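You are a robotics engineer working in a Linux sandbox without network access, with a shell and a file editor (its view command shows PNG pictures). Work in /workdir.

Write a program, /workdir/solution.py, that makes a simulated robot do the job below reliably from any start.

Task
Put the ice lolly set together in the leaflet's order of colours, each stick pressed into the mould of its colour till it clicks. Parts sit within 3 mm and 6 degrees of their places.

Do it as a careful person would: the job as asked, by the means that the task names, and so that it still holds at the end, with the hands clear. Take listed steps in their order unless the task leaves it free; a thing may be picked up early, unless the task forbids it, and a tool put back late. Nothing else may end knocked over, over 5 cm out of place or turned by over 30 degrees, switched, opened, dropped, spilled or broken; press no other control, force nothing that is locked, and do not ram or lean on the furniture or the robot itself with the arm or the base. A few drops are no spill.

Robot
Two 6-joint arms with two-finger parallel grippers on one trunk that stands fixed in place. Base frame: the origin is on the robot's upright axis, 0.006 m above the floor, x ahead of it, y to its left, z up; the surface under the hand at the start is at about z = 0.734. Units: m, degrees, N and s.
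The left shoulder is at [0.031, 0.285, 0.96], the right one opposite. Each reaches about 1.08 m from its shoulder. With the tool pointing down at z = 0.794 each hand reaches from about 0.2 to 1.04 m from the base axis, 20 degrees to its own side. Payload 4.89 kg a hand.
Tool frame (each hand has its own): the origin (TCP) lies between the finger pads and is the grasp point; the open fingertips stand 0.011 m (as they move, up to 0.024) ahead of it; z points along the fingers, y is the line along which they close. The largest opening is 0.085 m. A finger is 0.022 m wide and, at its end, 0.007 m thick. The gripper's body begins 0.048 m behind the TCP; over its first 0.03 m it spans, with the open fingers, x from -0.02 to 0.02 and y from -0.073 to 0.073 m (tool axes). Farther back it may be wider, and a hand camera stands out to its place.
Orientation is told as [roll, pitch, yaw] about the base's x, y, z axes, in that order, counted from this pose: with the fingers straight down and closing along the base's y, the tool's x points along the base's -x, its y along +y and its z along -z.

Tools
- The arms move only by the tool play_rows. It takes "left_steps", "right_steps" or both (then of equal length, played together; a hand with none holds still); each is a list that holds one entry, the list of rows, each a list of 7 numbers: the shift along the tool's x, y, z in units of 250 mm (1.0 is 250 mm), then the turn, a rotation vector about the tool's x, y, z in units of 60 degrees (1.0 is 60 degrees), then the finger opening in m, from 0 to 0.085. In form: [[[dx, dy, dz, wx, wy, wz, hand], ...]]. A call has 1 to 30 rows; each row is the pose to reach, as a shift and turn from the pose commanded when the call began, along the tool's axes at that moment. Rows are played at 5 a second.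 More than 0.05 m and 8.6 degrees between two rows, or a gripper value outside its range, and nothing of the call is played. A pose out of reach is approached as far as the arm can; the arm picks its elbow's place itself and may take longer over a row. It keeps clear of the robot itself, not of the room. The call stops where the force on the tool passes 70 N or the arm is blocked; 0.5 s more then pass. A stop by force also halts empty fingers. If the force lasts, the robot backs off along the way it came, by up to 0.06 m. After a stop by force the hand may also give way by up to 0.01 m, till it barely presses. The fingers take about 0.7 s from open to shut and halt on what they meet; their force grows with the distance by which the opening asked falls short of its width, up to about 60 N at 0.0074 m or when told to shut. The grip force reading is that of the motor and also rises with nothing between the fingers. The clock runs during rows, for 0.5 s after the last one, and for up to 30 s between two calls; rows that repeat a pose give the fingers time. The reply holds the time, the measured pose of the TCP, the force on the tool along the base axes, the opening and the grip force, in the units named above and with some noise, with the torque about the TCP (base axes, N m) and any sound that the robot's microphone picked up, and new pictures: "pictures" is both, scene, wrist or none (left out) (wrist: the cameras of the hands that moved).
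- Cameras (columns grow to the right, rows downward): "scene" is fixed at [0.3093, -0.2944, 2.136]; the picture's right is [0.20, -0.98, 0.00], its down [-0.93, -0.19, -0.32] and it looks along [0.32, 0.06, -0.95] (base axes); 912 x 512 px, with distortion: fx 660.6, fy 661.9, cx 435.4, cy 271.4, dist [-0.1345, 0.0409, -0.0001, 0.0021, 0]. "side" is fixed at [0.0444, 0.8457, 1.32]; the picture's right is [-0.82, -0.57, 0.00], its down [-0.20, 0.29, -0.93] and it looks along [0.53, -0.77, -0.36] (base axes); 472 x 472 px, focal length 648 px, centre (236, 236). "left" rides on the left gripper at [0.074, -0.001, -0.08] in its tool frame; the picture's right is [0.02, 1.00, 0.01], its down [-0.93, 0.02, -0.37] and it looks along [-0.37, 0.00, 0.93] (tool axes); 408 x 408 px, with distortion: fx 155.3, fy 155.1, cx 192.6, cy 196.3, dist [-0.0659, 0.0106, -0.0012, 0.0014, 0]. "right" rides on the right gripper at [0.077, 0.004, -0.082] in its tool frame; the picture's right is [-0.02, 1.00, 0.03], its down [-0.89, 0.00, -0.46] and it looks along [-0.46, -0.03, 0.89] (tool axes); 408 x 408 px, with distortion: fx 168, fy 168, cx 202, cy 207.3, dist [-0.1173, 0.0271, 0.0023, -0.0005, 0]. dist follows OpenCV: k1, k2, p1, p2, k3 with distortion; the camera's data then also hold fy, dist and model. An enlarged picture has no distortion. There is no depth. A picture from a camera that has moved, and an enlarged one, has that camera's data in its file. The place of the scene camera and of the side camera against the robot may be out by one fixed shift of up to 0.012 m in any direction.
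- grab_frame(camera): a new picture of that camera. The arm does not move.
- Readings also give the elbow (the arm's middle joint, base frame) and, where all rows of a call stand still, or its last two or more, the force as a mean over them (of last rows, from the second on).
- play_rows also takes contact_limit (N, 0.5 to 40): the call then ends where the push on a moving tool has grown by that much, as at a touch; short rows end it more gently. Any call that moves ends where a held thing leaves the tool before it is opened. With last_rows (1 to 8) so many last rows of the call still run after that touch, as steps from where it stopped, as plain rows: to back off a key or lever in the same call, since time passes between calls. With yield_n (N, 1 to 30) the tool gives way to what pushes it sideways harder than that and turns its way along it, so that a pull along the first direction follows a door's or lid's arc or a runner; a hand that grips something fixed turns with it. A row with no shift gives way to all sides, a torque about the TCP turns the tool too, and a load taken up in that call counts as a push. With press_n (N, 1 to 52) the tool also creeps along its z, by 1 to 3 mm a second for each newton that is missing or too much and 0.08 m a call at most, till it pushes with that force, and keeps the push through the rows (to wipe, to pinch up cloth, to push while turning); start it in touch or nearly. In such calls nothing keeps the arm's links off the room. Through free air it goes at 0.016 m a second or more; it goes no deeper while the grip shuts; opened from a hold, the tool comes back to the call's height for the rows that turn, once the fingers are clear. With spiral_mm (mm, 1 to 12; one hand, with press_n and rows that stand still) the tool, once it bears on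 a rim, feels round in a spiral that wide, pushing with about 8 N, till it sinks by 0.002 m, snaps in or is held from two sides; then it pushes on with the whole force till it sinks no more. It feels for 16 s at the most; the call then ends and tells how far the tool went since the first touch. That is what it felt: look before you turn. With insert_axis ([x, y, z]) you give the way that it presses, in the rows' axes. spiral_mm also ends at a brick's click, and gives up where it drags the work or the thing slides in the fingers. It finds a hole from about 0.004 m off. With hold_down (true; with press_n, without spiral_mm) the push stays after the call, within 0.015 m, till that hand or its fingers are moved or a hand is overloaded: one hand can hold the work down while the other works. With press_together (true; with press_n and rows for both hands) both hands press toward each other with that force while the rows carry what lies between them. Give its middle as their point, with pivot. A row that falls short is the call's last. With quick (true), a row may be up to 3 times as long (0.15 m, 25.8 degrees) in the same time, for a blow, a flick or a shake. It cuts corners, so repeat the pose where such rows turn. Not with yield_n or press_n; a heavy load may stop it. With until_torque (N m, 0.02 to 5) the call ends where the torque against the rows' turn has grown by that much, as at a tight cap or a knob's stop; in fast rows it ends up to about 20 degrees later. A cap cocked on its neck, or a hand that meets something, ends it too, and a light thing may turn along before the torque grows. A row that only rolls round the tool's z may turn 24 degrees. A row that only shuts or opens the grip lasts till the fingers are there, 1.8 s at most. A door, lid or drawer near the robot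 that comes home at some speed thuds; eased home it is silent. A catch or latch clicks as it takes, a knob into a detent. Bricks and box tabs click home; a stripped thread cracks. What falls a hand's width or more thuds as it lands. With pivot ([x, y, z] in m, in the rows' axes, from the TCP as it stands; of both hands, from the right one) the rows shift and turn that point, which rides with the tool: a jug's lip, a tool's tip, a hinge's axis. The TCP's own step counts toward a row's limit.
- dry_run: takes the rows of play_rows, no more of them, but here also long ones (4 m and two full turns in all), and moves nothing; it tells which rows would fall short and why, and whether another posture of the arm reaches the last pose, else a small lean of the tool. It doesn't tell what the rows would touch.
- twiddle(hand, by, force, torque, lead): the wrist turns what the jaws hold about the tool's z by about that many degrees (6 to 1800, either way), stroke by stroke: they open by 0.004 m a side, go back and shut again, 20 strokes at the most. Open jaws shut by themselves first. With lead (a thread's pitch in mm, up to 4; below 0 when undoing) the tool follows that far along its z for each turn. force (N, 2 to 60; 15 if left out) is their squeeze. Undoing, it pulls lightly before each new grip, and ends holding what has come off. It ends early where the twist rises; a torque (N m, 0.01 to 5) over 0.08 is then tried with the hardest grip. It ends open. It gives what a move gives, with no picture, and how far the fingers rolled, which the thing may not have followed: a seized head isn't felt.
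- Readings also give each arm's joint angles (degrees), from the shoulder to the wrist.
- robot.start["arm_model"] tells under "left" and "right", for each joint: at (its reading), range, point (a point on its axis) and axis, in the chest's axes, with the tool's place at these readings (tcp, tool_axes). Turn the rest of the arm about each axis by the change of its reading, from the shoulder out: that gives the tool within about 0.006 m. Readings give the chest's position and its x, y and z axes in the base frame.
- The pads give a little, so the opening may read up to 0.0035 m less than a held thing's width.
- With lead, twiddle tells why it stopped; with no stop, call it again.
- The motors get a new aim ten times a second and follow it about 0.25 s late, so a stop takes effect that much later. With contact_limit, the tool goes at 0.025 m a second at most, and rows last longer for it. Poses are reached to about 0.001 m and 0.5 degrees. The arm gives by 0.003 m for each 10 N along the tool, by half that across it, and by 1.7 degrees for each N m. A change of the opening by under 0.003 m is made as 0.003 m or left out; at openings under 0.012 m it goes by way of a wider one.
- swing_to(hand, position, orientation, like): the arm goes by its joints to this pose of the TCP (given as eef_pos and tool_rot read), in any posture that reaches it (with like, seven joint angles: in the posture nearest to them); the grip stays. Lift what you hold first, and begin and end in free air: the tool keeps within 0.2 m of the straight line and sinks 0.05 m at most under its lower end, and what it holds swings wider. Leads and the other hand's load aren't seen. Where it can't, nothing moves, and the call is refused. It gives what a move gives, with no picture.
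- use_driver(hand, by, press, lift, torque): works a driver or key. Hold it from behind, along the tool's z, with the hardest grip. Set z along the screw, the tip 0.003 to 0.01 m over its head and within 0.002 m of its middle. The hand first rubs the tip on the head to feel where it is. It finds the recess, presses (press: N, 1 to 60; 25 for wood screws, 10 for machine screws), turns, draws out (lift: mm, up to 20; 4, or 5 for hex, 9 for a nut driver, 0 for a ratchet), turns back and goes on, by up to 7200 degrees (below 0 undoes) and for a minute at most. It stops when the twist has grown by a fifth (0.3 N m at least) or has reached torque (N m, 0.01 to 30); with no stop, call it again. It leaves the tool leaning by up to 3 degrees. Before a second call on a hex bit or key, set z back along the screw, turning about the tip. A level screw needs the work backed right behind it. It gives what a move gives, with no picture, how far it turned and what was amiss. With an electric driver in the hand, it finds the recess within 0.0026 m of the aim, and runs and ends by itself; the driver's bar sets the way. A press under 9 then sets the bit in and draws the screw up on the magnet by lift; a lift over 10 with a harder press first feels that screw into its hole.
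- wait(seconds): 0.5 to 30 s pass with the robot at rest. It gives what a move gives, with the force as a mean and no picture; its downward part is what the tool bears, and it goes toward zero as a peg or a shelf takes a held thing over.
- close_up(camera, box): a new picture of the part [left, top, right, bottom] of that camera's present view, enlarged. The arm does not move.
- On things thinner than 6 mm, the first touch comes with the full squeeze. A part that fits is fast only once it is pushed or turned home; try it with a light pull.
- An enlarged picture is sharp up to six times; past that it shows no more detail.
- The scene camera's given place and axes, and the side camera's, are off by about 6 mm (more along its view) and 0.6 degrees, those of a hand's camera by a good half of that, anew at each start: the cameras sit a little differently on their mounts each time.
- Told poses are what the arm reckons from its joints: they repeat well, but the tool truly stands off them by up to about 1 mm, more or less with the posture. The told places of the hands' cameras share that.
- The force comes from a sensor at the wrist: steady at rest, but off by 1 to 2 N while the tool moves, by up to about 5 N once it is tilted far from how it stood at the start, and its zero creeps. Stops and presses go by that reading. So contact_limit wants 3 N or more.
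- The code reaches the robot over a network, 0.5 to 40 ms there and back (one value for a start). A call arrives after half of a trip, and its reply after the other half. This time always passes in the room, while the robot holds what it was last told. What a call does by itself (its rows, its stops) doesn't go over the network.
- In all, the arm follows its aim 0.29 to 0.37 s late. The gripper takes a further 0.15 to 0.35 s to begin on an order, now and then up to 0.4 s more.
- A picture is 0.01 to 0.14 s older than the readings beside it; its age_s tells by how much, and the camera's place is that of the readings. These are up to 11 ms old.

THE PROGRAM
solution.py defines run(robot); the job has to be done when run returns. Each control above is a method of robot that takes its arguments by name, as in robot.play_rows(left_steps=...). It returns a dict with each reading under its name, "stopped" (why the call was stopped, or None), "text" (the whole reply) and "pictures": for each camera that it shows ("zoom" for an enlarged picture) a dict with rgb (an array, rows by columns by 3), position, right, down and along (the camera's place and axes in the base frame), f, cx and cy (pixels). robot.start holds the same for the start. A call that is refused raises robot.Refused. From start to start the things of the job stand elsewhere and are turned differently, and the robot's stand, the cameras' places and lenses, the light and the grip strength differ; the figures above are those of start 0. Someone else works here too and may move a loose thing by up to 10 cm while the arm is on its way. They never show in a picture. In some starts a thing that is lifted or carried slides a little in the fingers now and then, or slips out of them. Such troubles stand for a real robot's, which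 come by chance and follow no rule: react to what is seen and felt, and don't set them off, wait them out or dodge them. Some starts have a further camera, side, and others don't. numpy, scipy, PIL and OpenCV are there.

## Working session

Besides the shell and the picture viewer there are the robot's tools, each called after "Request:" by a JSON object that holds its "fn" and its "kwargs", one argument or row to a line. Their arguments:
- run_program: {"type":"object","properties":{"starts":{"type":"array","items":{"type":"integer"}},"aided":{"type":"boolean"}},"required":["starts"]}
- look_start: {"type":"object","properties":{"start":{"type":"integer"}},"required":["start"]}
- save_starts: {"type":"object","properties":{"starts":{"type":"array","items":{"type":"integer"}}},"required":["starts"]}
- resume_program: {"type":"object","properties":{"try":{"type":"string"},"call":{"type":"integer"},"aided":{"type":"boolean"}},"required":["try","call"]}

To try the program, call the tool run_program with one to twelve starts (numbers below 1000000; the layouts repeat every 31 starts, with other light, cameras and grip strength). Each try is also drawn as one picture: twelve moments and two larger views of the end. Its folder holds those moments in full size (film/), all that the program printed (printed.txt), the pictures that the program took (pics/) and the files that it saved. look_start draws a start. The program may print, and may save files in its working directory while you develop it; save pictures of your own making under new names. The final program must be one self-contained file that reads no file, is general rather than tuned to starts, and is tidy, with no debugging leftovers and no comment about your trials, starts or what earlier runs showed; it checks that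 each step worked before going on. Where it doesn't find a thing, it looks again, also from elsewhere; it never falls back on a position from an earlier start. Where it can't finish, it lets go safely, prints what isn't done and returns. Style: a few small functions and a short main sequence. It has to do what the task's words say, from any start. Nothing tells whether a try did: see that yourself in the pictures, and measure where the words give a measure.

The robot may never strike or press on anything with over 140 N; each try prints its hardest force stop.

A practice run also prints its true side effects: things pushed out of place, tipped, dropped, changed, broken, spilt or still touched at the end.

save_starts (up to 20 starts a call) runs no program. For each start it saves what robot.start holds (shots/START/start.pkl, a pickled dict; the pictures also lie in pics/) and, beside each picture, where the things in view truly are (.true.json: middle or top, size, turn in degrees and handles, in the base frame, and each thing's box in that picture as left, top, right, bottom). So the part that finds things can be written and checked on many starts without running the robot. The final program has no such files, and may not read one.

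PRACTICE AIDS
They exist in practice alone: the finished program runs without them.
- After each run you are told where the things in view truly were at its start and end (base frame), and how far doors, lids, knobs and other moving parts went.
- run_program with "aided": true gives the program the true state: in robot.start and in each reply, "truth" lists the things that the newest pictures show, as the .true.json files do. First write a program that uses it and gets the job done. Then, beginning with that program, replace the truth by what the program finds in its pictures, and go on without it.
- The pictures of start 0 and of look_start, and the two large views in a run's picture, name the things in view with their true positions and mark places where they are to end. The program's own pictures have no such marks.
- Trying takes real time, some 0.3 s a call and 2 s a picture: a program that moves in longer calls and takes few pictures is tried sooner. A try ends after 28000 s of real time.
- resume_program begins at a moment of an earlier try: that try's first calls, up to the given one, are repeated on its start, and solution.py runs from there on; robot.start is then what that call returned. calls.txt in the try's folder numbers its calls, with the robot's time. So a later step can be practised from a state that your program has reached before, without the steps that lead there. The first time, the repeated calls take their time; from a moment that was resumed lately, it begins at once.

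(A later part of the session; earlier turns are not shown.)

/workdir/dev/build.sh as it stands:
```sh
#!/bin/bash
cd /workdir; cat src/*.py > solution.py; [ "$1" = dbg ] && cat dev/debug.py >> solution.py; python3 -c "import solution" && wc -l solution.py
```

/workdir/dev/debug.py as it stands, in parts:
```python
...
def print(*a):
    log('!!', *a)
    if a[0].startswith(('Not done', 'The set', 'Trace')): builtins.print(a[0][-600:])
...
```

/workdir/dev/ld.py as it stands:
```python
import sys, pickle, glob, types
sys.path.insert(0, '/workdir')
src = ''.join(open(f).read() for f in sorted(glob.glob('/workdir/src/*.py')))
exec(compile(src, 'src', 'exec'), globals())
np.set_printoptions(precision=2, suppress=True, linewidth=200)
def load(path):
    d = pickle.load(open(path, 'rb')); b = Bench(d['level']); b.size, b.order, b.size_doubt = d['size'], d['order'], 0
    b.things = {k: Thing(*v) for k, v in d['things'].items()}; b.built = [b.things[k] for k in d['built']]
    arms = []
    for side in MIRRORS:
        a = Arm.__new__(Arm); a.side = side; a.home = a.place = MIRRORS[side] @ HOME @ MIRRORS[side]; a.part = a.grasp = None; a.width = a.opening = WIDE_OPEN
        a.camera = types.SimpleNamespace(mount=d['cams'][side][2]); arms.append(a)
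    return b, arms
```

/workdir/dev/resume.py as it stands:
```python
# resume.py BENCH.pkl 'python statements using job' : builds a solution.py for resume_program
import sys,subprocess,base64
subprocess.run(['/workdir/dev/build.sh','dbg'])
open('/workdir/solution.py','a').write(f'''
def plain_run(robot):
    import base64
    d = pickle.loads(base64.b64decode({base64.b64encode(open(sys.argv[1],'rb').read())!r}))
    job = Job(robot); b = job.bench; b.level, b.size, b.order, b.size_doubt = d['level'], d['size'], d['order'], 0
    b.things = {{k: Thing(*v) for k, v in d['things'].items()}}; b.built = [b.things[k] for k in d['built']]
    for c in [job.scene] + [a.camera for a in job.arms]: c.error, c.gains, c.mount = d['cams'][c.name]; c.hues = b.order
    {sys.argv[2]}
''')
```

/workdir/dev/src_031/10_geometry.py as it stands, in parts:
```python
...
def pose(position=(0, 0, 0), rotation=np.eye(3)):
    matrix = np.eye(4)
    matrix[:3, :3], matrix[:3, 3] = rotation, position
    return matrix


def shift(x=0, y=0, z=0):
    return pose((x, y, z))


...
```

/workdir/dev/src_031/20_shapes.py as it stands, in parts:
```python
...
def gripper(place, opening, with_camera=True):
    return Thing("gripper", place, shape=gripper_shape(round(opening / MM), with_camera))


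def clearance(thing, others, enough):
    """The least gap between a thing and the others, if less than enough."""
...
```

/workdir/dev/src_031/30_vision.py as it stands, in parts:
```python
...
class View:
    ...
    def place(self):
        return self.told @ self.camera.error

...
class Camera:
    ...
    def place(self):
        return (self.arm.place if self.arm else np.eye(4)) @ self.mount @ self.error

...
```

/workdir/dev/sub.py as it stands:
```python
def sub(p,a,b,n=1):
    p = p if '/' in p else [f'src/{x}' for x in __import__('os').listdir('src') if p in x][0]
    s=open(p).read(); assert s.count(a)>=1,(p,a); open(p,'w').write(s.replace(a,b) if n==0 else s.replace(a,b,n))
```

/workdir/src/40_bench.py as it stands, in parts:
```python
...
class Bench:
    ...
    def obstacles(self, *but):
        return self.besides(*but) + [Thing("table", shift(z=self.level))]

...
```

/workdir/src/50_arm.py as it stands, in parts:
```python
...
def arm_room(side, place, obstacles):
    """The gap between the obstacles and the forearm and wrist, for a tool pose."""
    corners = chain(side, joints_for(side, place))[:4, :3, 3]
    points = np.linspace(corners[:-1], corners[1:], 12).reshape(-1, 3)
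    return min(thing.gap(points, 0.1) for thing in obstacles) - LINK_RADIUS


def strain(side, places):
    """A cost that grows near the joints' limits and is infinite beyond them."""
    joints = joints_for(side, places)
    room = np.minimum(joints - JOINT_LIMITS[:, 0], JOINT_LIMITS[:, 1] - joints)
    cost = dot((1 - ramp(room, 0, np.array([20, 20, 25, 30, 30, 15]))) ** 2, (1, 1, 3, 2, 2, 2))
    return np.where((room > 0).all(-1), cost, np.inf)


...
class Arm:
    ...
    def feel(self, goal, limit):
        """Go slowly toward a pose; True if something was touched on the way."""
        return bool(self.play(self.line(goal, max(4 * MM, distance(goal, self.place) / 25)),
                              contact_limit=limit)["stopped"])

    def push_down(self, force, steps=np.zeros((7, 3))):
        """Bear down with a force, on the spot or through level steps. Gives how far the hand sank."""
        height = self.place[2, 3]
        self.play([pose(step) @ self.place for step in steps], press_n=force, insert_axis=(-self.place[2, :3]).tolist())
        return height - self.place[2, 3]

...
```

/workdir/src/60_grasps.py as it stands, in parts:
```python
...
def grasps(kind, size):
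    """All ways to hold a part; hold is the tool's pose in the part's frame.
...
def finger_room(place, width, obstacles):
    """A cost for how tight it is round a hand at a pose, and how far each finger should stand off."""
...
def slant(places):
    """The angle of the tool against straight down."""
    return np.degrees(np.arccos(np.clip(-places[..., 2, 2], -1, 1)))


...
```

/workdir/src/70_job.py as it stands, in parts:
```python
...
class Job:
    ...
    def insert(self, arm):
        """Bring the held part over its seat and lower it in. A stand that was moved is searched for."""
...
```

```bash
cd /workdir && OMP_NUM_THREADS=1 python dev/why.py 030 86 "yellow mould" 1 | cut -c1-200; tail -32 runs/032_start86/log.txt | grep -E "DRAG|plan|gripp|follow|\. left" | cut -c1-150 | head -20; cat > /tmp/t.py <<'E'
import sys,time; sys.path.insert(0,'/workdir/dev')
from ld import *
b,arms=load('runs/030_start86/bench0135.pkl'); p=b.things['yellow mould']; oth=b.obstacles(p); rows=[]
for g in grasps(p.kind,b.size):
    pl=p.place@g.hold
    if strain('left',pl)<np.inf and slant(pl)<75:
        c=clearance(gripper(pl,g.width+.012),[p]+oth,.004)
        rows.append((round(c*1000,1),g.top,round(g.width*1000),g.skew,round(slant(g.hold)),round(slant(pl)),[round(float(strain('left',q)),1) for q in (pl,pl@shift(z=-.07),shift(z=.07)@pl)],finger_room(pl,g.width,[p]+oth),round(arm_room('left',pl,oth)*1000)))
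for r in sorted(rows,key=lambda r:-r[0])[:10]: print(*r)
E
OMP_NUM_THREADS=1 python /tmp/t.py
```

```text
yellow mould at [1.11 0.29 0.76] axis [0.63 0.77 0.08] x [-0.78  0.63 -0.  ] {'table': 1.0}
   -1.9 low 42 z 46 lean 90 slant 54 strain 1.6 {'yellow mould': 1.5, 'table': -1.9}
   -1.9 low 42 z 46 lean 90 slant 54 strain 1.6 {'yellow mould': 1.5, 'table': -1.9}
   -2.3 top 49 z 73 lean 100 slant 56 strain 2.7 {'yellow mould': -0.2, 'table': -2.3}
   -2.3 top 49 z 73 lean 100 slant 56 strain 2.7 {'yellow mould': -0.2, 'table': -2.3}
   -2.3 low 42 z 43 lean 100 slant 56 strain 0.1 {'yellow mould': 1.5, 'table': -2.3}
   -2.3 low 42 z 43 lean 100 slant 56 strain 0.1 {'yellow mould': 1.5, 'table': -2.3}
  reachable 122
[364 #119]   . left {'contact_limit': 4} [1096.1  280.1  806.7] F [1.6 1.2 0.8] g 0.0 r8 force on the tool chang 
[366 #120]   . left {'press_n': 6} [1096.   280.   806.5] F [1.2 1.1 6. ] g 0.0  
[370 #121]   . left {'press_n': 6} [995.9 279.9 765.6] F [ 2.3  1.3 -0.4] g 0.0  
[378 #125] follow left yellow mould False 0.44 moved [0. 0. 0.] err [-90.2   5.5  10.6] tilt 86/86 d17
[378 #125] plan yellow mould left low w21 skew 0 lean 110 cost 0.5 slant 24 room [0. 6.] 0.1s
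[383 #127] follow left yellow mould False 0.41 moved [0. 0. 0.] err [-90.2   5.5  10.6] tilt 86/86 d18
[402 #147] follow left yellow mould True 0.91 moved [ 0.7  0.3 -1.2] err [0.6 0.2 0.1] tilt 86/86 d20
[402 #147] DRAG yellow mould left slant 50 [-32.2  17.6  28.7] [-100.    0.    0.]
[415 #150]   . left {'contact_limit': 4} [1090.1  271.8  786. ] F [1.8 1.4 0.9] g 0.0 r8 force on the tool chang 
[417 #151]   . left {'press_n': 6} [1090.   271.9  785.7] F [1.  1.4 5.8] g 0.0  
[422 #152]   . left {'press_n': 6} [991.  272.2 785.5] F [3.2 1.9 6.5] g 0.0  
[429 #156] follow left yellow mould True 0.9 moved [0.2 0.5 0. ] err [-0.2  0.7  0.1] tilt 85/86 d21
[429 #156] plan yellow mould left low w42 skew 0 lean 130 cost 0.3 slant 45 room [0.1 6. ] 0.1s
[434 #158] follow left yellow mould True 0.95 moved [-0.6 -0.8 -0.1] err [-0.8 -0.1  0.1] tilt 85/86 d22
[434 #158] plan yellow mould left low w42 skew 0 lean 130 cost 0.3 slant 45 room [0.1 6. ] 0.1s
[442 #162]  gripped 42.0/42.0
[469 #173]  gripped 49.3/49.3
-2.2 False 21 -36 100 39 [1.0, 0.0, 0.8] (inf, 0.006) 35
-2.2 False 21 -36 100 39 [0.6, 0.0, 0.5] (inf, 0.006) 50
-2.2 False 21 -36 110 43 [0.3, 0.0, 0.1] (inf, 0.006) -2
-2.2 False 21 -36 110 43 [0.1, 0.0, 0.0] (inf, 0.006) 0
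-2.2 False 21 -36 120 49 [0.3, 0.0, 0.1] (inf, 0.006) -28
-2.2 False 21 -36 120 49 [0.1, 0.0, 0.0] (inf, 0.006) -24
-2.2 False 21 -36 130 55 [1.0, 0.0, 0.3] (inf, 0.006) -56
-2.2 False 21 -36 130 55 [0.6, 0.0, 0.1] (inf, 0.006) -53
-2.2 False 21 -36 120 49 [0.3, 0.0, 0.1] (inf, 0.006) -28
-2.2 False 21 -36 120 49 [0.1, 0.0, 0.0] (inf, 0.006) -24
```

```bash
cd /workdir && cat > /tmp/e.py <<'E'
import sys; sys.path.insert(0,'dev')
from sub import sub
sub('70_', '''        arm.push_down(6)
        arm.push_down(6, np.linspace(0, step, 20))
''', '''        arm.push_down(4)
        arm.feel(pose(step) @ arm.place, 8)
''')
E
python /tmp/e.py; python dev/resume.py runs/030_start86/bench0135.pkl 'job.install("yellow mould")'
```

```text
1896 solution.py
```

Request:
{"fn": "resume_program", "kwargs": {
  "try": "030_start86",
  "call": 135,
  "aided": true
}}

```text
start 86: the program ran to its end; ended at 388 s after 120 calls; force stops 0; side effects: none; picture: runs/033_start86/film.png
truly, at the start (base frame, m): lolly stand middle [0.78, -0.055, 0.787], turned 38.0 degrees; lolly rack middle [0.826, 0.324, 0.766], turned -178.0 degrees; lolly mould middle [0.919, 0.231, 0.791], turned 92.0 degrees; lolly mould middle [0.695, 0.214, 0.791], turned -168.0 degrees; lolly mould middle [0.754, 0.148, 0.791], turned -86.0 degrees; lolly mould middle [1.057, 0.219, 0.785], turned 139.0 degrees; lolly mould middle [0.838, 0.152, 0.791], turned 92.0 degrees; lolly mould middle [0.835, 0.228, 0.791], turned -88.0 degrees; lolly stick middle [0.726, -0.259, 0.763], turned 95.0 degrees; lolly stick middle [0.854, -0.359, 0.795], turned -102.0 degrees; lolly stick middle [0.714, -0.376, 0.763], turned 76.0 degrees; lolly stick middle [0.873, -0.123, 0.757],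 turned 103.0 degrees; lolly stick middle [0.868, -0.284, 0.795], turned -101.0 degrees; lolly stick middle [0.922, -0.206, 0.757], turned 175.0 degrees; mould board middle [0.83, 0.233, 0.765], turned -88.0 degrees; stick board middle [0.856, -0.32, 0.765], turned -101.0 degrees
truly, at the end (base frame, m): lolly stand middle [0.779, -0.054, 0.787], turned 38.0 degrees; lolly rack middle [0.78, -0.054, 0.82], turned -142.0 degrees; lolly mould middle [0.701, -0.115, 0.804], turned 38.0 degrees; lolly mould middle [0.733, -0.09, 0.804], turned -142.0 degrees; lolly mould middle [0.764, -0.066, 0.804], turned -142.0 degrees; lolly mould middle [0.795, -0.041, 0.804], turned 38.0 degrees; lolly mould middle [0.838, 0.152, 0.791], turned 92.0 degrees; lolly mould middle [0.835, 0.228, 0.791], turned -88.0 degrees; lolly stick middle [0.726, -0.259, 0.763], turned 95.0 degrees; lolly stick middle [0.854, -0.359, 0.795], turned -102.0 degrees; lolly stick middle [0.714, -0.376, 0.763], turned 76.0 degrees; lolly stick middle [0.873, -0.123, 0.757], turned 103.0 degrees; lolly stick middle [0.868, -0.284, 0.795], turned -101.0 degrees; lolly stick middle [0.922, -0.206, 0.757], turned 175.0 degrees; mould board middle [0.83, 0.233, 0.765], turned -88.0 degrees; lolly leaflet middle [1.103, -0.039, 0.873], turned -88.0 degrees
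```

```bash
cd /workdir && dev/build.sh dbg; d=$(ls -d runs/* | tail -1); echo $d; grep -v -E "stand True|surveyed|found" $d/log.txt | cut -c1-150 | head -40
```

```text
1896 solution.py
runs/033_start86
[0 #3] !! Trouble: no hand can grip the yellow mould where it lies.
[195 #21] follow left yellow mould True 0.87 moved [ 0.5  0.  -0.8] err [ 0.1  0.3 -0.2] tilt 86/86 d2
[195 #21] DRAG yellow mould left slant 40 [15.2 42.6  8.9] [-86.6  50.    0. ]
[208 #24]   . left {'contact_limit': 4} [1077.2  268.5  806.4] F [2.  1.6 0.5] g 0.0 r7 force on the tool chang 
[210 #25]   . left {'press_n': 4} [1077.3  268.3  806.3] F [1.  1.2 4.3] g 0.0  
[223 #30] follow left yellow mould False 0.43 moved [0. 0. 0.] err [-93.5  55.3  -0.2] tilt 86/86 d3
[223 #30] plan yellow mould left low w21 skew 0 lean 110 cost 0.0 slant 24 room [0. 6.] 0.0s
[228 #32] follow left yellow mould False 0.15 moved [0. 0. 0.] err [-93.5  55.3  -0.2] tilt 86/86 d4
[228 #32] !! Trouble: the yellow mould is not where it was.
[246 #52] follow left yellow mould True 0.88 moved [ 0.6 -0.  -0.6] err [ 0.4  0.1 -0.4] tilt 86/86 d6
[246 #52] DRAG yellow mould left slant 50 [17.8 41.8 25. ] [-100.    0.    0.]
[258 #55]   . left {'contact_limit': 4} [1092.8  280.6  806.7] F [2.  1.9 0.9] g 0.0 r8 force on the tool chang 
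[260 #56]   . left {'press_n': 4} [1092.7  280.6  806.5] F [1.7 1.9 3.4] g 0.0  
[273 #61] follow left yellow mould False 0.37 moved [0. 0. 0.] err [-87.6   2.1  10.6] tilt 86/86 d7
[273 #61] plan yellow mould left low w21 skew 0 lean 110 cost 0.0 slant 24 room [0. 6.] 0.1s
[279 #63] follow left yellow mould False 0.27 moved [0. 0. 0.] err [-87.6   2.1  10.6] tilt 86/86 d8
[279 #63] !! Trouble: the yellow mould is not where it was.
[298 #83] follow left yellow mould True 0.9 moved [ 0.8  0.3 -1.4] err [-0.3  0.3  0.1] tilt 86/86 d10
[298 #83] DRAG yellow mould left slant 50 [-32.1  17.6  30.2] [-86.6  50.    0. ]
[312 #86]   . left {'contact_limit': 4} [1084.5  275.5  786.3] F [1.9 1.3 0.6] g 0.0 r8 force on the tool chang 
[314 #87]   . left {'press_n': 4} [1084.4  275.5  786. ] F [1.2 1.4 4.1] g 0.0  
[327 #92] follow left yellow mould True 0.89 moved [ 0.5 -0.5 -0. ] err [ 0.6 -0.2  0. ] tilt 86/86 d11
[327 #92] plan yellow mould left low w42 skew -12 lean 90 cost 5.0 slant 13 room [1. 3.] 0.2s
[330 #94] follow left yellow mould True 0.93 moved [-0.3  0.4 -0.1] err [ 0.3  0.2 -0. ] tilt 86/86 d12
[330 #94] plan yellow mould left low w42 skew -12 lean 90 cost 5.0 slant 13 room [0.9 3. ] 0.2s
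[337 #98]  gripped 44.4/42.0
[339 #99] hand over top w49 skew 0 lean 0 cost 0.0 slants 40 52 3.0s
[349 #102]  held 0.83 slid [ 0.8  0.1  0.4 -0.   0.2 -0.2] err [ 0.  -0.8 -0.4] tilt 52/52 d13
[354 #104]  taker sees 0.76 [-0.1  0.3  1.2  0.7  0.3  0.4] err [-0.8  0.3 -0. ] tilt 51/52 d14
[363 #108]  gripped 49.3/49.3
[377 #114]  held 0.7 slid [-0.8  0.   2.3 -0.4 -2.   0.1] err [-0.1  0.9 -1.3] tilt 2/2 d15
[385 #117]  feel False [-0.2  0.3 -1. ]
[385 #117]  press False [-0.2  0.3 -1. ]
[388 #120] SEATED yellow mould 0.73 [-0.8  0.2  0.2] err [-0.3 -0.1 -1.4] tilt 0/0 d18
[388 #120] cpu 44.906491871
```

Request:
{"fn": "run_program", "kwargs": {
  "starts": [109,110,111,112,113,114,115,116,117,118,119,19],
  "aided": true
}}

```text
start 109: the program ran to its end; ended at 669 s after 346 calls; force stops 0; side effects: none; picture: runs/034_start109/film.png
truly, at the start (base frame, m): lolly stand middle [0.722, -0.021, 0.78], turned -24.0 degrees; lolly rack middle [0.861, 0.338, 0.76], turned -168.0 degrees; lolly mould middle [1.095, 0.27, 0.778], turned -94.0 degrees; lolly mould middle [0.858, 0.258, 0.784], turned 94.0 degrees; lolly mould middle [0.729, 0.198, 0.784], turned -175.0 degrees; lolly mould middle [0.986, 0.077, 0.778], turned -100.0 degrees; lolly mould middle [0.677, 0.202, 0.778], turned 160.0 degrees; lolly mould middle [0.782, 0.179, 0.784], turned 94.0 degrees; lolly stick middle [0.72, -0.205, 0.755], turned 96.0 degrees; lolly stick middle [0.877, -0.258, 0.788], turned -95.0 degrees; lolly stick middle [0.797, -0.382, 0.755], turned -32.0 degrees; lolly stick middle [0.871, -0.331, 0.788], turned -92.0 degrees; lolly stick middle [0.71, -0.299, 0.755], turned 109.0 degrees; lolly stick middle [0.972, -0.153, 0.751], turned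 129.0 degrees; stick board middle [0.869, -0.294, 0.759], turned -94.0 degrees; yellow t-shirt middle [0.847, -0.524, 0.769], its own corners (two of the hem, then the upper outer ends) [[0.767, -0.535, 0.737], [0.84, -0.515, 0.737], [0.897, -0.621, 0.737], [0.789, -0.456, 0.737]], the middle of its top edge [0.94, -0.544, 0.737], 20% lying open
truly, at the end (base frame, m): lolly stand middle [0.722, -0.021, 0.78], turned -24.0 degrees; lolly rack middle [0.722, -0.021, 0.813], turned 156.0 degrees; lolly mould middle [0.635, 0.019, 0.796], turned -24.0 degrees; lolly mould middle [0.67, 0.002, 0.796], turned -24.0 degrees; lolly mould middle [0.704, -0.014, 0.796], turned 156.0 degrees; lolly mould middle [0.74, -0.03, 0.796], turned -24.0 degrees; lolly mould middle [0.775, -0.045, 0.796], turned 156.0 degrees; lolly mould middle [0.81, -0.062, 0.796], turned 156.0 degrees; lolly stick middle [0.635, 0.018, 0.833], turned -24.0 degrees; lolly stick middle [0.67, 0.002, 0.833], turned -24.0 degrees; lolly stick middle [0.704, -0.014, 0.832], turned -23.0 degrees; lolly stick middle [0.74, -0.03, 0.832], turned -24.0 degrees; lolly stick middle [0.775, -0.045, 0.833], turned -24.0 degrees; lolly stick middle [0.81, -0.062, 0.832], turned -24.0 degrees
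The set is put together.

start 110: the program ran to its end; ended at 682 s after 367 calls; force stops 0; side effects: none; picture: runs/034_start110/film.png
truly, at the start (base frame, m): lolly stand middle [0.764, 0.159, 0.793], turned -98.0 degrees; lolly rack middle [0.803, 0.537, 0.773], turned 6.0 degrees; lolly mould middle [0.817, 0.447, 0.797], turned -84.0 degrees; lolly mould middle [0.872, 0.286, 0.791], turned 89.0 degrees; lolly mould middle [0.63, 0.375, 0.762], turned -169.0 degrees; lolly mould middle [0.951, 0.232, 0.791], turned 53.0 degrees; lolly mould middle [0.648, 0.214, 0.791], turned 59.0 degrees; lolly mould middle [0.746, 0.369, 0.797], turned -84.0 degrees; lolly stick middle [0.877, 0.187, 0.765], turned 76.0 degrees; lolly stick middle [0.873, -0.162, 0.801], turned 90.0 degrees; lolly stick middle [0.903, 0.038, 0.765], turned 144.0 degrees; lolly stick middle [0.73, -0.165, 0.771], turned 71.0 degrees; lolly stick middle [0.754, -0.033, 0.765], turned 68.0 degrees; lolly stick middle [0.872, -0.091, 0.801], turned 90.0 degrees; stick board middle [0.868, -0.126, 0.773], turned -90.0 degrees; mould board middle [0.811, 0.452, 0.773], turned -84.0 degrees
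truly, at the end (base frame, m): lolly stand middle [0.764, 0.159, 0.793], turned -98.0 degrees; lolly rack middle [0.764, 0.16, 0.825], turned -98.0 degrees; lolly mould middle [0.776, 0.253, 0.809], turned -98.0 degrees; lolly mould middle [0.771, 0.216, 0.809], turned 82.0 degrees; lolly mould middle [0.766, 0.179, 0.809], turned -98.0 degrees; lolly mould middle [0.76, 0.141, 0.809], turned -98.0 degrees; lolly mould middle [0.756, 0.105, 0.809], turned 82.0 degrees; lolly mould middle [0.751, 0.067, 0.809], turned -98.0 degrees; lolly stick middle [0.776, 0.253, 0.844], turned -98.0 degrees; lolly stick middle [0.772, 0.216, 0.844], turned 82.0 degrees; lolly stick middle [0.766, 0.179, 0.844], turned 82.0 degrees; lolly stick middle [0.761, 0.141, 0.844], turned -98.0 degrees; lolly stick middle [0.756, 0.105, 0.844], turned -98.0 degrees; lolly stick middle [0.751, 0.067, 0.844], turned 82.0 degrees
The set is put together.

start 111: the program ran to its end; ended at 553 s after 310 calls; force stops 0; side effects: none; picture: runs/034_start111/film.png
truly, at the start (base frame, m): lolly stand middle [0.702, 0.098, 0.776], turned -36.0 degrees; lolly rack middle [0.813, 0.487, 0.757], turned 1.0 degrees; lolly mould middle [0.911, 0.249, 0.774], turned 175.0 degrees; lolly mould middle [0.908, 0.075, 0.774], turned -25.0 degrees; lolly mould middle [0.748, 0.411, 0.779], turned 89.0 degrees; lolly mould middle [0.822, 0.409, 0.779], turned 86.0 degrees; lolly mould middle [1.002, 0.383, 0.774], turned 146.0 degrees; lolly mould middle [0.67, 0.372, 0.774], turned 20.0 degrees; lolly stick middle [0.737, -0.047, 0.749], turned -17.0 degrees; lolly stick middle [0.644, -0.08, 0.749], turned 106.0 degrees; lolly stick middle [0.939, -0.028, 0.749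], turned -50.0 degrees; lolly stick middle [0.839, -0.178, 0.783], turned -92.0 degrees; lolly stick middle [0.836, -0.111, 0.783], turned 92.0 degrees; lolly stick middle [0.842, -0.254, 0.749], turned -168.0 degrees; yellow t-shirt middle [0.81, -0.385, 0.768], its own corners (two of the hem, then the upper outer ends) [[0.729, -0.396, 0.736], [0.802, -0.376, 0.736], [0.86, -0.482, 0.736], [0.751, -0.317, 0.736]], the middle of its top edge [0.902, -0.405, 0.737], 20% lying open; stick board middle [0.833, -0.144, 0.756], turned -87.0 degrees
truly, at the end (base frame, m): lolly stand middle [0.702, 0.098, 0.776], turned -36.0 degrees; lolly rack middle [0.703, 0.098, 0.806], turned 144.0 degrees; lolly mould middle [0.632, 0.15, 0.791], turned 144.0 degrees; lolly mould middle [0.66, 0.129, 0.791], turned -36.0 degrees; lolly mould middle [0.688, 0.109, 0.791], turned 144.0 degrees; lolly mould middle [0.717, 0.087, 0.791], turned 144.0 degrees; lolly mould middle [0.746, 0.067, 0.791], turned 144.0 degrees; lolly mould middle [0.775, 0.045, 0.791], turned -36.0 degrees; lolly stick middle [0.632, 0.15, 0.824], turned 144.0 degrees; lolly stick middle [0.661, 0.129, 0.824], turned -36.0 degrees; lolly stick middle [0.689, 0.109, 0.824], turned 144.0 degrees; lolly stick middle [0.718, 0.087, 0.824], turned -36.0 degrees; lolly stick middle [0.747, 0.067, 0.824], turned 144.0 degrees; lolly stick middle [0.774, 0.045, 0.824], turned -36.0 degrees
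The set is put together.

start 112: the program ran to its end; ended at 618 s after 339 calls; force stops 0; side effects: none; picture: runs/034_start112/film.png
truly, at the start (base frame, m): lolly stand middle [0.79, 0.162, 0.789], turned -84.0 degrees; lolly rack middle [0.828, 0.541, 0.768], turned -174.0 degrees; lolly mould middle [0.612, 0.499, 0.756], turned -37.0 degrees; lolly mould middle [0.945, 0.254, 0.787], turned 161.0 degrees; lolly mould middle [0.708, 0.337, 0.793], turned -18.0 degrees; lolly mould middle [0.76, 0.436, 0.793], turned 97.0 degrees; lolly mould middle [0.982, 0.469, 0.793], turned 12.0 degrees; lolly mould middle [0.844, 0.445, 0.793], turned 96.0 degrees; lolly stick middle [0.818, -0.2, 0.763], turned -47.0 degrees; lolly stick middle [0.91, 0.028, 0.759], turned -122.0 degrees; lolly stick middle [0.916, -0.194, 0.763], turned -35.0 degrees; lolly stick middle [0.744, -0.123, 0.765], turned -136.0 degrees; lolly stick middle [0.903, -0.137, 0.797], turned -84.0 degrees; lolly stick middle [0.895, -0.062, 0.797], turned -84.0 degrees; mould board middle [0.838, 0.45, 0.767], turned -84.0 degrees; red flannel middle [0.799, 0.688, 0.759], its own corners [[0.793, 0.687, 0.746], [0.883, 0.784, 0.748], [0.91, 0.605, 0.746], [0.658, 0.619, 0.746]], 50% lying open
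truly, at the end (base frame, m): lolly stand middle [0.79, 0.162, 0.789], turned -84.0 degrees; lolly rack middle [0.789, 0.163, 0.823], turned -84.0 degrees; lolly mould middle [0.778, 0.262, 0.806], turned -83.0 degrees; lolly mould middle [0.783, 0.222, 0.806], turned -83.0 degrees; lolly mould middle [0.787, 0.183, 0.806], turned -84.0 degrees; lolly mould middle [0.792, 0.143, 0.806], turned 96.0 degrees; lolly mould middle [0.795, 0.103, 0.806], turned 96.0 degrees; lolly mould middle [0.8, 0.064, 0.806], turned 96.0 degrees; lolly stick middle [0.779, 0.262, 0.843], turned -83.0 degrees; lolly stick middle [0.783, 0.222, 0.843], turned 97.0 degrees; lolly stick middle [0.787, 0.183, 0.843], turned -84.0 degrees; lolly stick middle [0.793, 0.143, 0.843], turned -84.0 degrees; lolly stick middle [0.796, 0.103, 0.843], turned -84.0 degrees; lolly stick middle [0.8, 0.064, 0.843], turned -84.0 degrees
The set is put together.

start 113: the program ran to its end; ended at 686 s after 366 calls; force stops 0; side effects: none; picture: runs/034_start113/film.png
truly, at the start (base frame, m): lolly stand middle [0.773, 0.117, 0.784], turned -88.0 degrees; lolly rack middle [0.857, 0.485, 0.763], turned -173.0 degrees; lolly mould middle [1.037, 0.389, 0.751], turned -179.0 degrees; lolly mould middle [0.665, 0.185, 0.782], turned -14.0 degrees; lolly mould middle [0.64, 0.421, 0.751], turned -30.0 degrees; lolly mould middle [0.702, 0.399, 0.789], turned 11.0 degrees; lolly mould middle [0.905, 0.201, 0.782], turned 66.0 degrees; lolly mould middle [0.851, 0.394, 0.789], turned -89.0 degrees; lolly stick middle [0.768, -0.062, 0.759], turned 53.0 degrees; lolly stick middle [0.708, -0.138, 0.761], turned 58.0 degrees; lolly stick middle [0.86, 0.013, 0.754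], turned 107.0 degrees; lolly stick middle [0.865, -0.113, 0.792], turned -88.0 degrees; lolly stick middle [0.867, -0.189, 0.792], turned -83.0 degrees; lolly stick middle [0.952, 0.068, 0.754], turned 107.0 degrees; yellow t-shirt middle [0.833, -0.391, 0.772], its own corners (two of the hem, then the upper outer ends) [[0.753, -0.401, 0.74], [0.826, -0.382, 0.74], [0.882, -0.49, 0.739], [0.775, -0.323, 0.739]], the middle of its top edge [0.926, -0.412, 0.74], 20% lying open; stick board middle [0.861, -0.151, 0.762], turned -88.0 degrees
truly, at the end (base frame, m): lolly stand middle [0.774, 0.117, 0.784], turned -88.0 degrees; lolly rack middle [0.774, 0.116, 0.818], turned -88.0 degrees; lolly mould middle [0.771, 0.216, 0.801], turned -89.0 degrees; lolly mould middle [0.772, 0.176, 0.801], turned -88.0 degrees; lolly mould middle [0.774, 0.136, 0.801], turned -88.0 degrees; lolly mould middle [0.775, 0.097, 0.801], turned 92.0 degrees; lolly mould middle [0.776, 0.056, 0.801], turned 92.0 degrees; lolly mould middle [0.777, 0.017, 0.801], turned -88.0 degrees; lolly stick middle [0.771, 0.216, 0.839], turned -88.0 degrees; lolly stick middle [0.772, 0.176, 0.839], turned -88.0 degrees; lolly stick middle [0.774, 0.136, 0.839], turned -88.0 degrees; lolly stick middle [0.776, 0.097, 0.839], turned -88.0 degrees; lolly stick middle [0.776, 0.056, 0.839], turned -89.0 degrees; lolly stick middle [0.778, 0.017, 0.839], turned 92.0 degrees
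The set is put together.

start 114: the program ran to its end; ended at 568 s after 313 calls; force stops 0; side effects: none; picture: runs/034_start114/film.png
truly, at the start (base frame, m): lolly stand middle [0.704, 0.036, 0.787], turned 118.0 degrees; lolly rack middle [0.841, 0.422, 0.766], turned 179.0 degrees; lolly mould middle [0.884, 0.06, 0.785], turned -105.0 degrees; lolly mould middle [0.889, 0.002, 0.785], turned -75.0 degrees; lolly mould middle [0.687, 0.3, 0.791], turned -117.0 degrees; lolly mould middle [0.752, 0.25, 0.791], turned 88.0 degrees; lolly mould middle [0.923, 0.109, 0.754], turned -104.0 degrees; lolly mould middle [0.838, 0.323, 0.791], turned 88.0 degrees; lolly stick middle [0.671, -0.235, 0.761], turned -150.0 degrees; lolly stick middle [0.836, -0.188, 0.795], turned -91.0 degrees; lolly stick middle [0.88, -0.11, 0.757], turned 123.0 degrees; lolly stick middle [0.714, -0.309, 0.761], turned -87.0 degrees; lolly stick middle [0.752, -0.186, 0.795], turned -91.0 degrees; lolly stick middle [0.834, -0.264, 0.795], turned -91.0 degrees; mould board middle [0.833, 0.329, 0.765], turned -92.0 degrees; stick board middle [0.83, -0.226, 0.765], turned -91.0 degrees
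truly, at the end (base frame, m): lolly stand middle [0.705, 0.036, 0.787], turned 118.0 degrees; lolly rack middle [0.705, 0.036, 0.821], turned -62.0 degrees; lolly mould middle [0.752, -0.053, 0.804], turned -62.0 degrees; lolly mould middle [0.733, -0.017, 0.804], turned 118.0 degrees; lolly mould middle [0.714, 0.018, 0.804], turned -63.0 degrees; lolly mould middle [0.695, 0.053, 0.804], turned 117.0 degrees; lolly mould middle [0.677, 0.089, 0.804], turned -63.0 degrees; lolly mould middle [0.658, 0.124, 0.804], turned 117.0 degrees; lolly stick middle [0.752, -0.053, 0.841], turned 118.0 degrees; lolly stick middle [0.733, -0.017, 0.841], turned -62.0 degrees; lolly stick middle [0.715, 0.018, 0.842], turned -63.0 degrees; lolly stick middle [0.695, 0.054, 0.841], turned -63.0 degrees; lolly stick middle [0.678, 0.09, 0.841], turned -63.0 degrees; lolly stick middle [0.658, 0.124, 0.841], turned -63.0 degrees
The set is put together.

start 115: the program ran to its end; ended at 651 s after 364 calls; force stops 0; side effects: none; picture: runs/034_start115/film.png
truly, at the start (base frame, m): lolly stand middle [0.666, 0.301, 0.792], turned 35.0 degrees; lolly rack middle [0.749, 0.7, 0.773], turned 178.0 degrees; lolly mould middle [0.671, 0.551, 0.796], turned 92.0 degrees; lolly mould middle [0.838, 0.398, 0.79], turned -140.0 degrees; lolly mould middle [0.747, 0.554, 0.796], turned -91.0 degrees; lolly mould middle [0.745, 0.622, 0.796], turned -88.0 degrees; lolly mould middle [1.031, 0.605, 0.79], turned 32.0 degrees; lolly mould middle [0.611, 0.556, 0.796], turned -22.0 degrees; lolly stick middle [0.949, 0.051, 0.764], turned -91.0 degrees; lolly stick middle [0.572, 0.037, 0.763], turned 78.0 degrees; lolly stick middle [0.849, -0.024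, 0.764], turned -18.0 degrees; lolly stick middle [0.596, 0.121, 0.764], turned 40.0 degrees; lolly stick middle [0.744, 0.026, 0.799], turned 105.0 degrees; lolly stick middle [0.727, 0.091, 0.799], turned -80.0 degrees; yellow t-shirt middle [0.717, -0.169, 0.783], its own corners (two of the hem, then the upper outer ends) [[0.636, -0.176, 0.751], [0.71, -0.16, 0.751], [0.762, -0.269, 0.751], [0.661, -0.099, 0.751]], the middle of its top edge [0.808, -0.193, 0.751], 20% lying open; stick board middle [0.731, 0.057, 0.772], turned -75.0 degrees
truly, at the end (base frame, m): lolly stand middle [0.666, 0.301, 0.792], turned 35.0 degrees; lolly rack middle [0.666, 0.301, 0.822], turned 35.0 degrees; lolly mould middle [0.591, 0.25, 0.807], turned 35.0 degrees; lolly mould middle [0.621, 0.27, 0.807], turned -145.0 degrees; lolly mould middle [0.651, 0.291, 0.807], turned -145.0 degrees; lolly mould middle [0.681, 0.312, 0.807], turned -145.0 degrees; lolly mould middle [0.711, 0.333, 0.807], turned -145.0 degrees; lolly mould middle [0.74, 0.353, 0.807], turned 35.0 degrees; lolly stick middle [0.591, 0.25, 0.841], turned 35.0 degrees; lolly stick middle [0.621, 0.27, 0.841], turned -145.0 degrees; lolly stick middle [0.651, 0.291, 0.841], turned -145.0 degrees; lolly stick middle [0.681, 0.312, 0.841], turned -145.0 degrees; lolly stick middle [0.711, 0.333, 0.841], turned 35.0 degrees; lolly stick middle [0.74, 0.353, 0.841], turned -145.0 degrees
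The set is put together.

start 116: the program ran to its end; ended at 653 s after 343 calls; force stops 0; side effects: none; picture: runs/034_start116/film.png
truly, at the start (base frame, m): lolly stand middle [0.771, 0.03, 0.783], turned -24.0 degrees; lolly rack middle [0.903, 0.391, 0.763], turned 176.0 degrees; lolly mould middle [0.709, 0.265, 0.781], turned 170.0 degrees; lolly mould middle [0.81, 0.157, 0.781], turned 150.0 degrees; lolly mould middle [0.799, 0.327, 0.787], turned 80.0 degrees; lolly mould middle [0.917, 0.138, 0.781], turned 102.0 degrees; lolly mould middle [1.089, 0.285, 0.781], turned 9.0 degrees; lolly mould middle [0.878, 0.313, 0.787], turned 80.0 degrees; lolly stick middle [0.832, -0.129, 0.753], turned -40.0 degrees; lolly stick middle [0.686, -0.2, 0.76], turned 66.0 degrees; lolly stick middle [0.975, -0.273, 0.759], turned 20.0 degrees; lolly stick middle [0.749, -0.204, 0.79], turned 96.0 degrees; lolly stick middle [0.836, -0.267, 0.79], turned 96.0 degrees; lolly stick middle [0.828, -0.196, 0.79], turned 96.0 degrees; stick board middle [0.827, -0.232, 0.762], turned -84.0 degrees; mould board middle [0.874, 0.319, 0.762], turned -100.0 degrees
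truly, at the end (base frame, m): lolly stand middle [0.771, 0.03, 0.783], turned -24.0 degrees; lolly rack middle [0.772, 0.029, 0.815], turned 156.0 degrees; lolly mould middle [0.686, 0.069, 0.799], turned 156.0 degrees; lolly mould middle [0.72, 0.053, 0.799], turned 156.0 degrees; lolly mould middle [0.755, 0.037, 0.799], turned -24.0 degrees; lolly mould middle [0.79, 0.022, 0.799], turned 156.0 degrees; lolly mould middle [0.825, 0.006, 0.799], turned -24.0 degrees; lolly mould middle [0.859, -0.01, 0.799], turned -25.0 degrees; lolly stick middle [0.686, 0.069, 0.834], turned 156.0 degrees; lolly stick middle [0.72, 0.053, 0.834], turned -24.0 degrees; lolly stick middle [0.755, 0.037, 0.834], turned 155.0 degrees; lolly stick middle [0.79, 0.022, 0.834], turned 156.0 degrees; lolly stick middle [0.825, 0.007, 0.835], turned 156.0 degrees; lolly stick middle [0.859, -0.01, 0.835], turned 155.0 degrees
The set is put together.

start 117: the program ran to its end; ended at 596 s after 330 calls; force stops 0; side effects: none; picture: runs/034_start117/film.png
truly, at the start (base frame, m): lolly stand middle [0.78, -0.055, 0.787], turned 38.0 degrees; lolly rack middle [0.826, 0.324, 0.766], turned -178.0 degrees; lolly mould middle [0.919, 0.231, 0.791], turned 92.0 degrees; lolly mould middle [0.695, 0.214, 0.791], turned -168.0 degrees; lolly mould middle [0.754, 0.148, 0.791], turned -86.0 degrees; lolly mould middle [1.057, 0.219, 0.785], turned 139.0 degrees; lolly mould middle [0.838, 0.152, 0.791], turned 92.0 degrees; lolly mould middle [0.835, 0.228, 0.791], turned -88.0 degrees; lolly stick middle [0.726, -0.259, 0.763], turned 95.0 degrees; lolly stick middle [0.854, -0.358, 0.795], turned -102.0 degrees; lolly stick middle [0.714, -0.376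, 0.763], turned 76.0 degrees; lolly stick middle [0.848, -0.142, 0.767], turned -21.0 degrees; lolly stick middle [0.868, -0.284, 0.795], turned -101.0 degrees; lolly stick middle [0.928, -0.206, 0.757], turned 174.0 degrees; stick board middle [0.856, -0.32, 0.765], turned -101.0 degrees; yellow t-shirt middle [0.817, -0.547, 0.774], its own corners (two of the hem, then the upper outer ends) [[0.737, -0.556, 0.742], [0.809, -0.538, 0.742], [0.865, -0.645, 0.742], [0.759, -0.478, 0.742]], the middle of its top edge [0.909, -0.568, 0.742], 20% lying open
truly, at the end (base frame, m): lolly stand middle [0.78, -0.055, 0.787], turned 38.0 degrees; lolly rack middle [0.779, -0.056, 0.82], turned -142.0 degrees; lolly mould middle [0.702, -0.117, 0.804], turned 38.0 degrees; lolly mould middle [0.732, -0.092, 0.804], turned -142.0 degrees; lolly mould middle [0.764, -0.068, 0.804], turned -142.0 degrees; lolly mould middle [0.795, -0.043, 0.804], turned -142.0 degrees; lolly mould middle [0.827, -0.019, 0.804], turned 38.0 degrees; lolly mould middle [0.858, 0.005, 0.804], turned 38.0 degrees; lolly stick middle [0.702, -0.117, 0.841], turned 38.0 degrees; lolly stick middle [0.733, -0.092, 0.841], turned -142.0 degrees; lolly stick middle [0.765, -0.069, 0.841], turned -142.0 degrees; lolly stick middle [0.795, -0.043, 0.841], turned -143.0 degrees; lolly stick middle [0.827, -0.019, 0.841], turned -142.0 degrees; lolly stick middle [0.858, 0.005, 0.841], turned -142.0 degrees
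The set is put together.

start 118: the program ran to its end; ended at 637 s after 339 calls; force stops 0; side effects: none; picture: runs/034_start118/film.png
truly, at the start (base frame, m): lolly stand middle [0.742, -0.086, 0.784], turned -95.0 degrees; lolly rack middle [0.844, 0.252, 0.764], turned 178.0 degrees; lolly mould middle [0.844, -0.099, 0.782], turned 84.0 degrees; lolly mould middle [0.839, -0.19, 0.782], turned -92.0 degrees; lolly mould middle [0.762, 0.19, 0.788], turned 84.0 degrees; lolly mould middle [0.634, 0.114, 0.752], turned -152.0 degrees; lolly mould middle [0.84, 0.182, 0.788], turned 84.0 degrees; lolly mould middle [0.901, -0.04, 0.782], turned -155.0 degrees; lolly stick middle [0.644, -0.351, 0.76], turned -148.0 degrees; lolly stick middle [0.721, -0.256, 0.754], turned -23.0 degrees; lolly stick middle [0.71, -0.458, 0.756], turned 20.0 degrees; lolly stick middle [0.811, -0.475, 0.756], turned -168.0 degrees; lolly stick middle [0.792, -0.319, 0.791], turned 85.0 degrees; lolly stick middle [0.794, -0.39, 0.791], turned 91.0 degrees; mould board middle [0.835, 0.187, 0.763], turned -96.0 degrees; stick board middle [0.788, -0.355, 0.763], turned -89.0 degrees
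truly, at the end (base frame, m): lolly stand middle [0.742, -0.086, 0.784], turned -94.0 degrees; lolly rack middle [0.742, -0.086, 0.815], turned 86.0 degrees; lolly mould middle [0.749, 0.007, 0.8], turned 86.0 degrees; lolly mould middle [0.747, -0.03, 0.8], turned -94.0 degrees; lolly mould middle [0.743, -0.068, 0.8], turned 86.0 degrees; lolly mould middle [0.741, -0.105, 0.8], turned -94.0 degrees; lolly mould middle [0.738, -0.142, 0.8], turned 87.0 degrees; lolly mould middle [0.736, -0.18, 0.8], turned -94.0 degrees; lolly stick middle [0.75, 0.007, 0.835], turned -94.0 degrees; lolly stick middle [0.747, -0.03, 0.835], turned -94.0 degrees; lolly stick middle [0.743, -0.068, 0.835], turned -94.0 degrees; lolly stick middle [0.741, -0.105, 0.835], turned -94.0 degrees; lolly stick middle [0.738, -0.142, 0.835], turned 87.0 degrees; lolly stick middle [0.735, -0.18, 0.836], turned 86.0 degrees
The set is put together.

start 119: the program ran to its end; ended at 630 s after 329 calls; force stops 0; side effects: none; picture: runs/034_start119/film.png
truly, at the start (base frame, m): lolly stand middle [0.731, 0.105, 0.777], turned -153.0 degrees; lolly rack middle [0.87, 0.407, 0.757], turned 176.0 degrees; lolly mould middle [0.958, 0.108, 0.775], turned 71.0 degrees; lolly mould middle [0.88, -0.097, 0.775], turned 169.0 degrees; lolly mould middle [0.702, 0.335, 0.775], turned -114.0 degrees; lolly mould middle [0.786, 0.269, 0.781], turned 89.0 degrees; lolly mould middle [0.942, 0.184, 0.775], turned 111.0 degrees; lolly mould middle [0.864, 0.337, 0.781], turned 89.0 degrees; lolly stick middle [0.773, -0.127, 0.749], turned -29.0 degrees; lolly stick middle [0.784, -0.024, 0.749], turned 87.0 degrees; lolly stick middle [0.963, -0.361, 0.749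], turned 169.0 degrees; lolly stick middle [0.945, -0.038, 0.749], turned 87.0 degrees; lolly stick middle [0.828, -0.203, 0.784], turned 81.0 degrees; lolly stick middle [0.818, -0.272, 0.784], turned 87.0 degrees; mould board middle [0.859, 0.342, 0.757], turned -91.0 degrees; stick board middle [0.818, -0.237, 0.757], turned -99.0 degrees
truly, at the end (base frame, m): lolly stand middle [0.731, 0.105, 0.777], turned -153.0 degrees; lolly rack middle [0.732, 0.106, 0.807], turned 27.0 degrees; lolly mould middle [0.813, 0.147, 0.792], turned 27.0 degrees; lolly mould middle [0.781, 0.131, 0.792], turned -153.0 degrees; lolly mould middle [0.749, 0.114, 0.792], turned -153.0 degrees; lolly mould middle [0.716, 0.098, 0.792], turned 27.0 degrees; lolly mould middle [0.683, 0.081, 0.792], turned 27.0 degrees; lolly mould middle [0.651, 0.065, 0.792], turned 27.0 degrees; lolly stick middle [0.813, 0.147, 0.826], turned -153.0 degrees; lolly stick middle [0.781, 0.13, 0.826], turned 27.0 degrees; lolly stick middle [0.749, 0.113, 0.826], turned -153.0 degrees; lolly stick middle [0.716, 0.098, 0.826], turned 27.0 degrees; lolly stick middle [0.683, 0.081, 0.826], turned 27.0 degrees; lolly stick middle [0.651, 0.064, 0.826], turned 27.0 degrees
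The set is put together.

start 19: the program ran to its end; ended at 686 s after 370 calls; force stops 0; side effects: none; picture: runs/034_start19/film.png
truly, at the start (base frame, m): lolly stand middle [0.79, 0.163, 0.789], turned -84.0 degrees; lolly rack middle [0.828, 0.541, 0.768], turned -174.0 degrees; lolly mould middle [0.626, 0.514, 0.756], turned -23.0 degrees; lolly mould middle [0.945, 0.254, 0.787], turned 161.0 degrees; lolly mould middle [0.708, 0.338, 0.793], turned -18.0 degrees; lolly mould middle [0.76, 0.436, 0.793], turned 97.0 degrees; lolly mould middle [0.982, 0.47, 0.793], turned 12.0 degrees; lolly mould middle [0.844, 0.446, 0.793], turned 96.0 degrees; lolly stick middle [0.817, -0.198, 0.763], turned -50.0 degrees; lolly stick middle [0.848, 0.032, 0.774], turned 33.0 degrees; lolly stick middle [0.916, -0.194, 0.763], turned -33.0 degrees; lolly stick middle [0.747, -0.123, 0.765], turned -139.0 degrees; lolly stick middle [0.903, -0.137, 0.797], turned -84.0 degrees; lolly stick middle [0.895, -0.061, 0.797], turned -84.0 degrees; mould board middle [0.838, 0.45, 0.767], turned -84.0 degrees; red flannel middle [0.798, 0.689, 0.759], its own corners [[0.793, 0.687, 0.746], [0.883, 0.784, 0.748], [0.909, 0.605, 0.746], [0.658, 0.619, 0.746]], 50% lying open
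truly, at the end (base frame, m): lolly stand middle [0.79, 0.163, 0.789], turned -84.0 degrees; lolly rack middle [0.79, 0.163, 0.823], turned 96.0 degrees; lolly mould middle [0.779, 0.262, 0.806], turned 97.0 degrees; lolly mould middle [0.784, 0.223, 0.806], turned 96.0 degrees; lolly mould middle [0.788, 0.183, 0.806], turned -84.0 degrees; lolly mould middle [0.793, 0.143, 0.806], turned 96.0 degrees; lolly mould middle [0.797, 0.103, 0.806], turned 96.0 degrees; lolly mould middle [0.801, 0.063, 0.806], turned 96.0 degrees; lolly stick middle [0.78, 0.262, 0.843], turned -83.0 degrees; lolly stick middle [0.784, 0.223, 0.844], turned -84.0 degrees; lolly stick middle [0.789, 0.183, 0.844], turned -84.0 degrees; lolly stick middle [0.793, 0.143, 0.843], turned -84.0 degrees; lolly stick middle [0.797, 0.103, 0.843], turned -84.0 degrees; lolly stick middle [0.802, 0.063, 0.843], turned -84.0 degrees
truly, parts that move: brown carton left bottom flap turns from 90 (shut) to 0 (open) degrees: 0 at the start, 0 to 0 on the way, 0 at the end; brown carton front bottom flap turns from 90 (shut) to 0 (open) degrees: 0 at the start, 0 to 0 on the way, 0 at the end
The set is put together.
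```

```bash
cd /workdir; dev/rep 034 | cut -c1-170 | grep -v "^034" | head -50
```

```text
== 034_start109
== 034_start110
  Trouble: the rack slipped out of the fingers. #57
== 034_start111
== 034_start112
== 034_start113
== 034_start114
== 034_start115
  Trouble: the orange stick slipped out of the fingers. #330
== 034_start116
== 034_start117
== 034_start118
== 034_start119
== 034_start19
  Trouble: the orange mould slipped out of the fingers. #174
align 72 [0.16 0.23 0.39] [0.41 0.54 0.92] [1.  1.1 1.2 1.2 1.2 1.4 1.5 1.6] [0.8 0.8 1.  1.  1.1]
```

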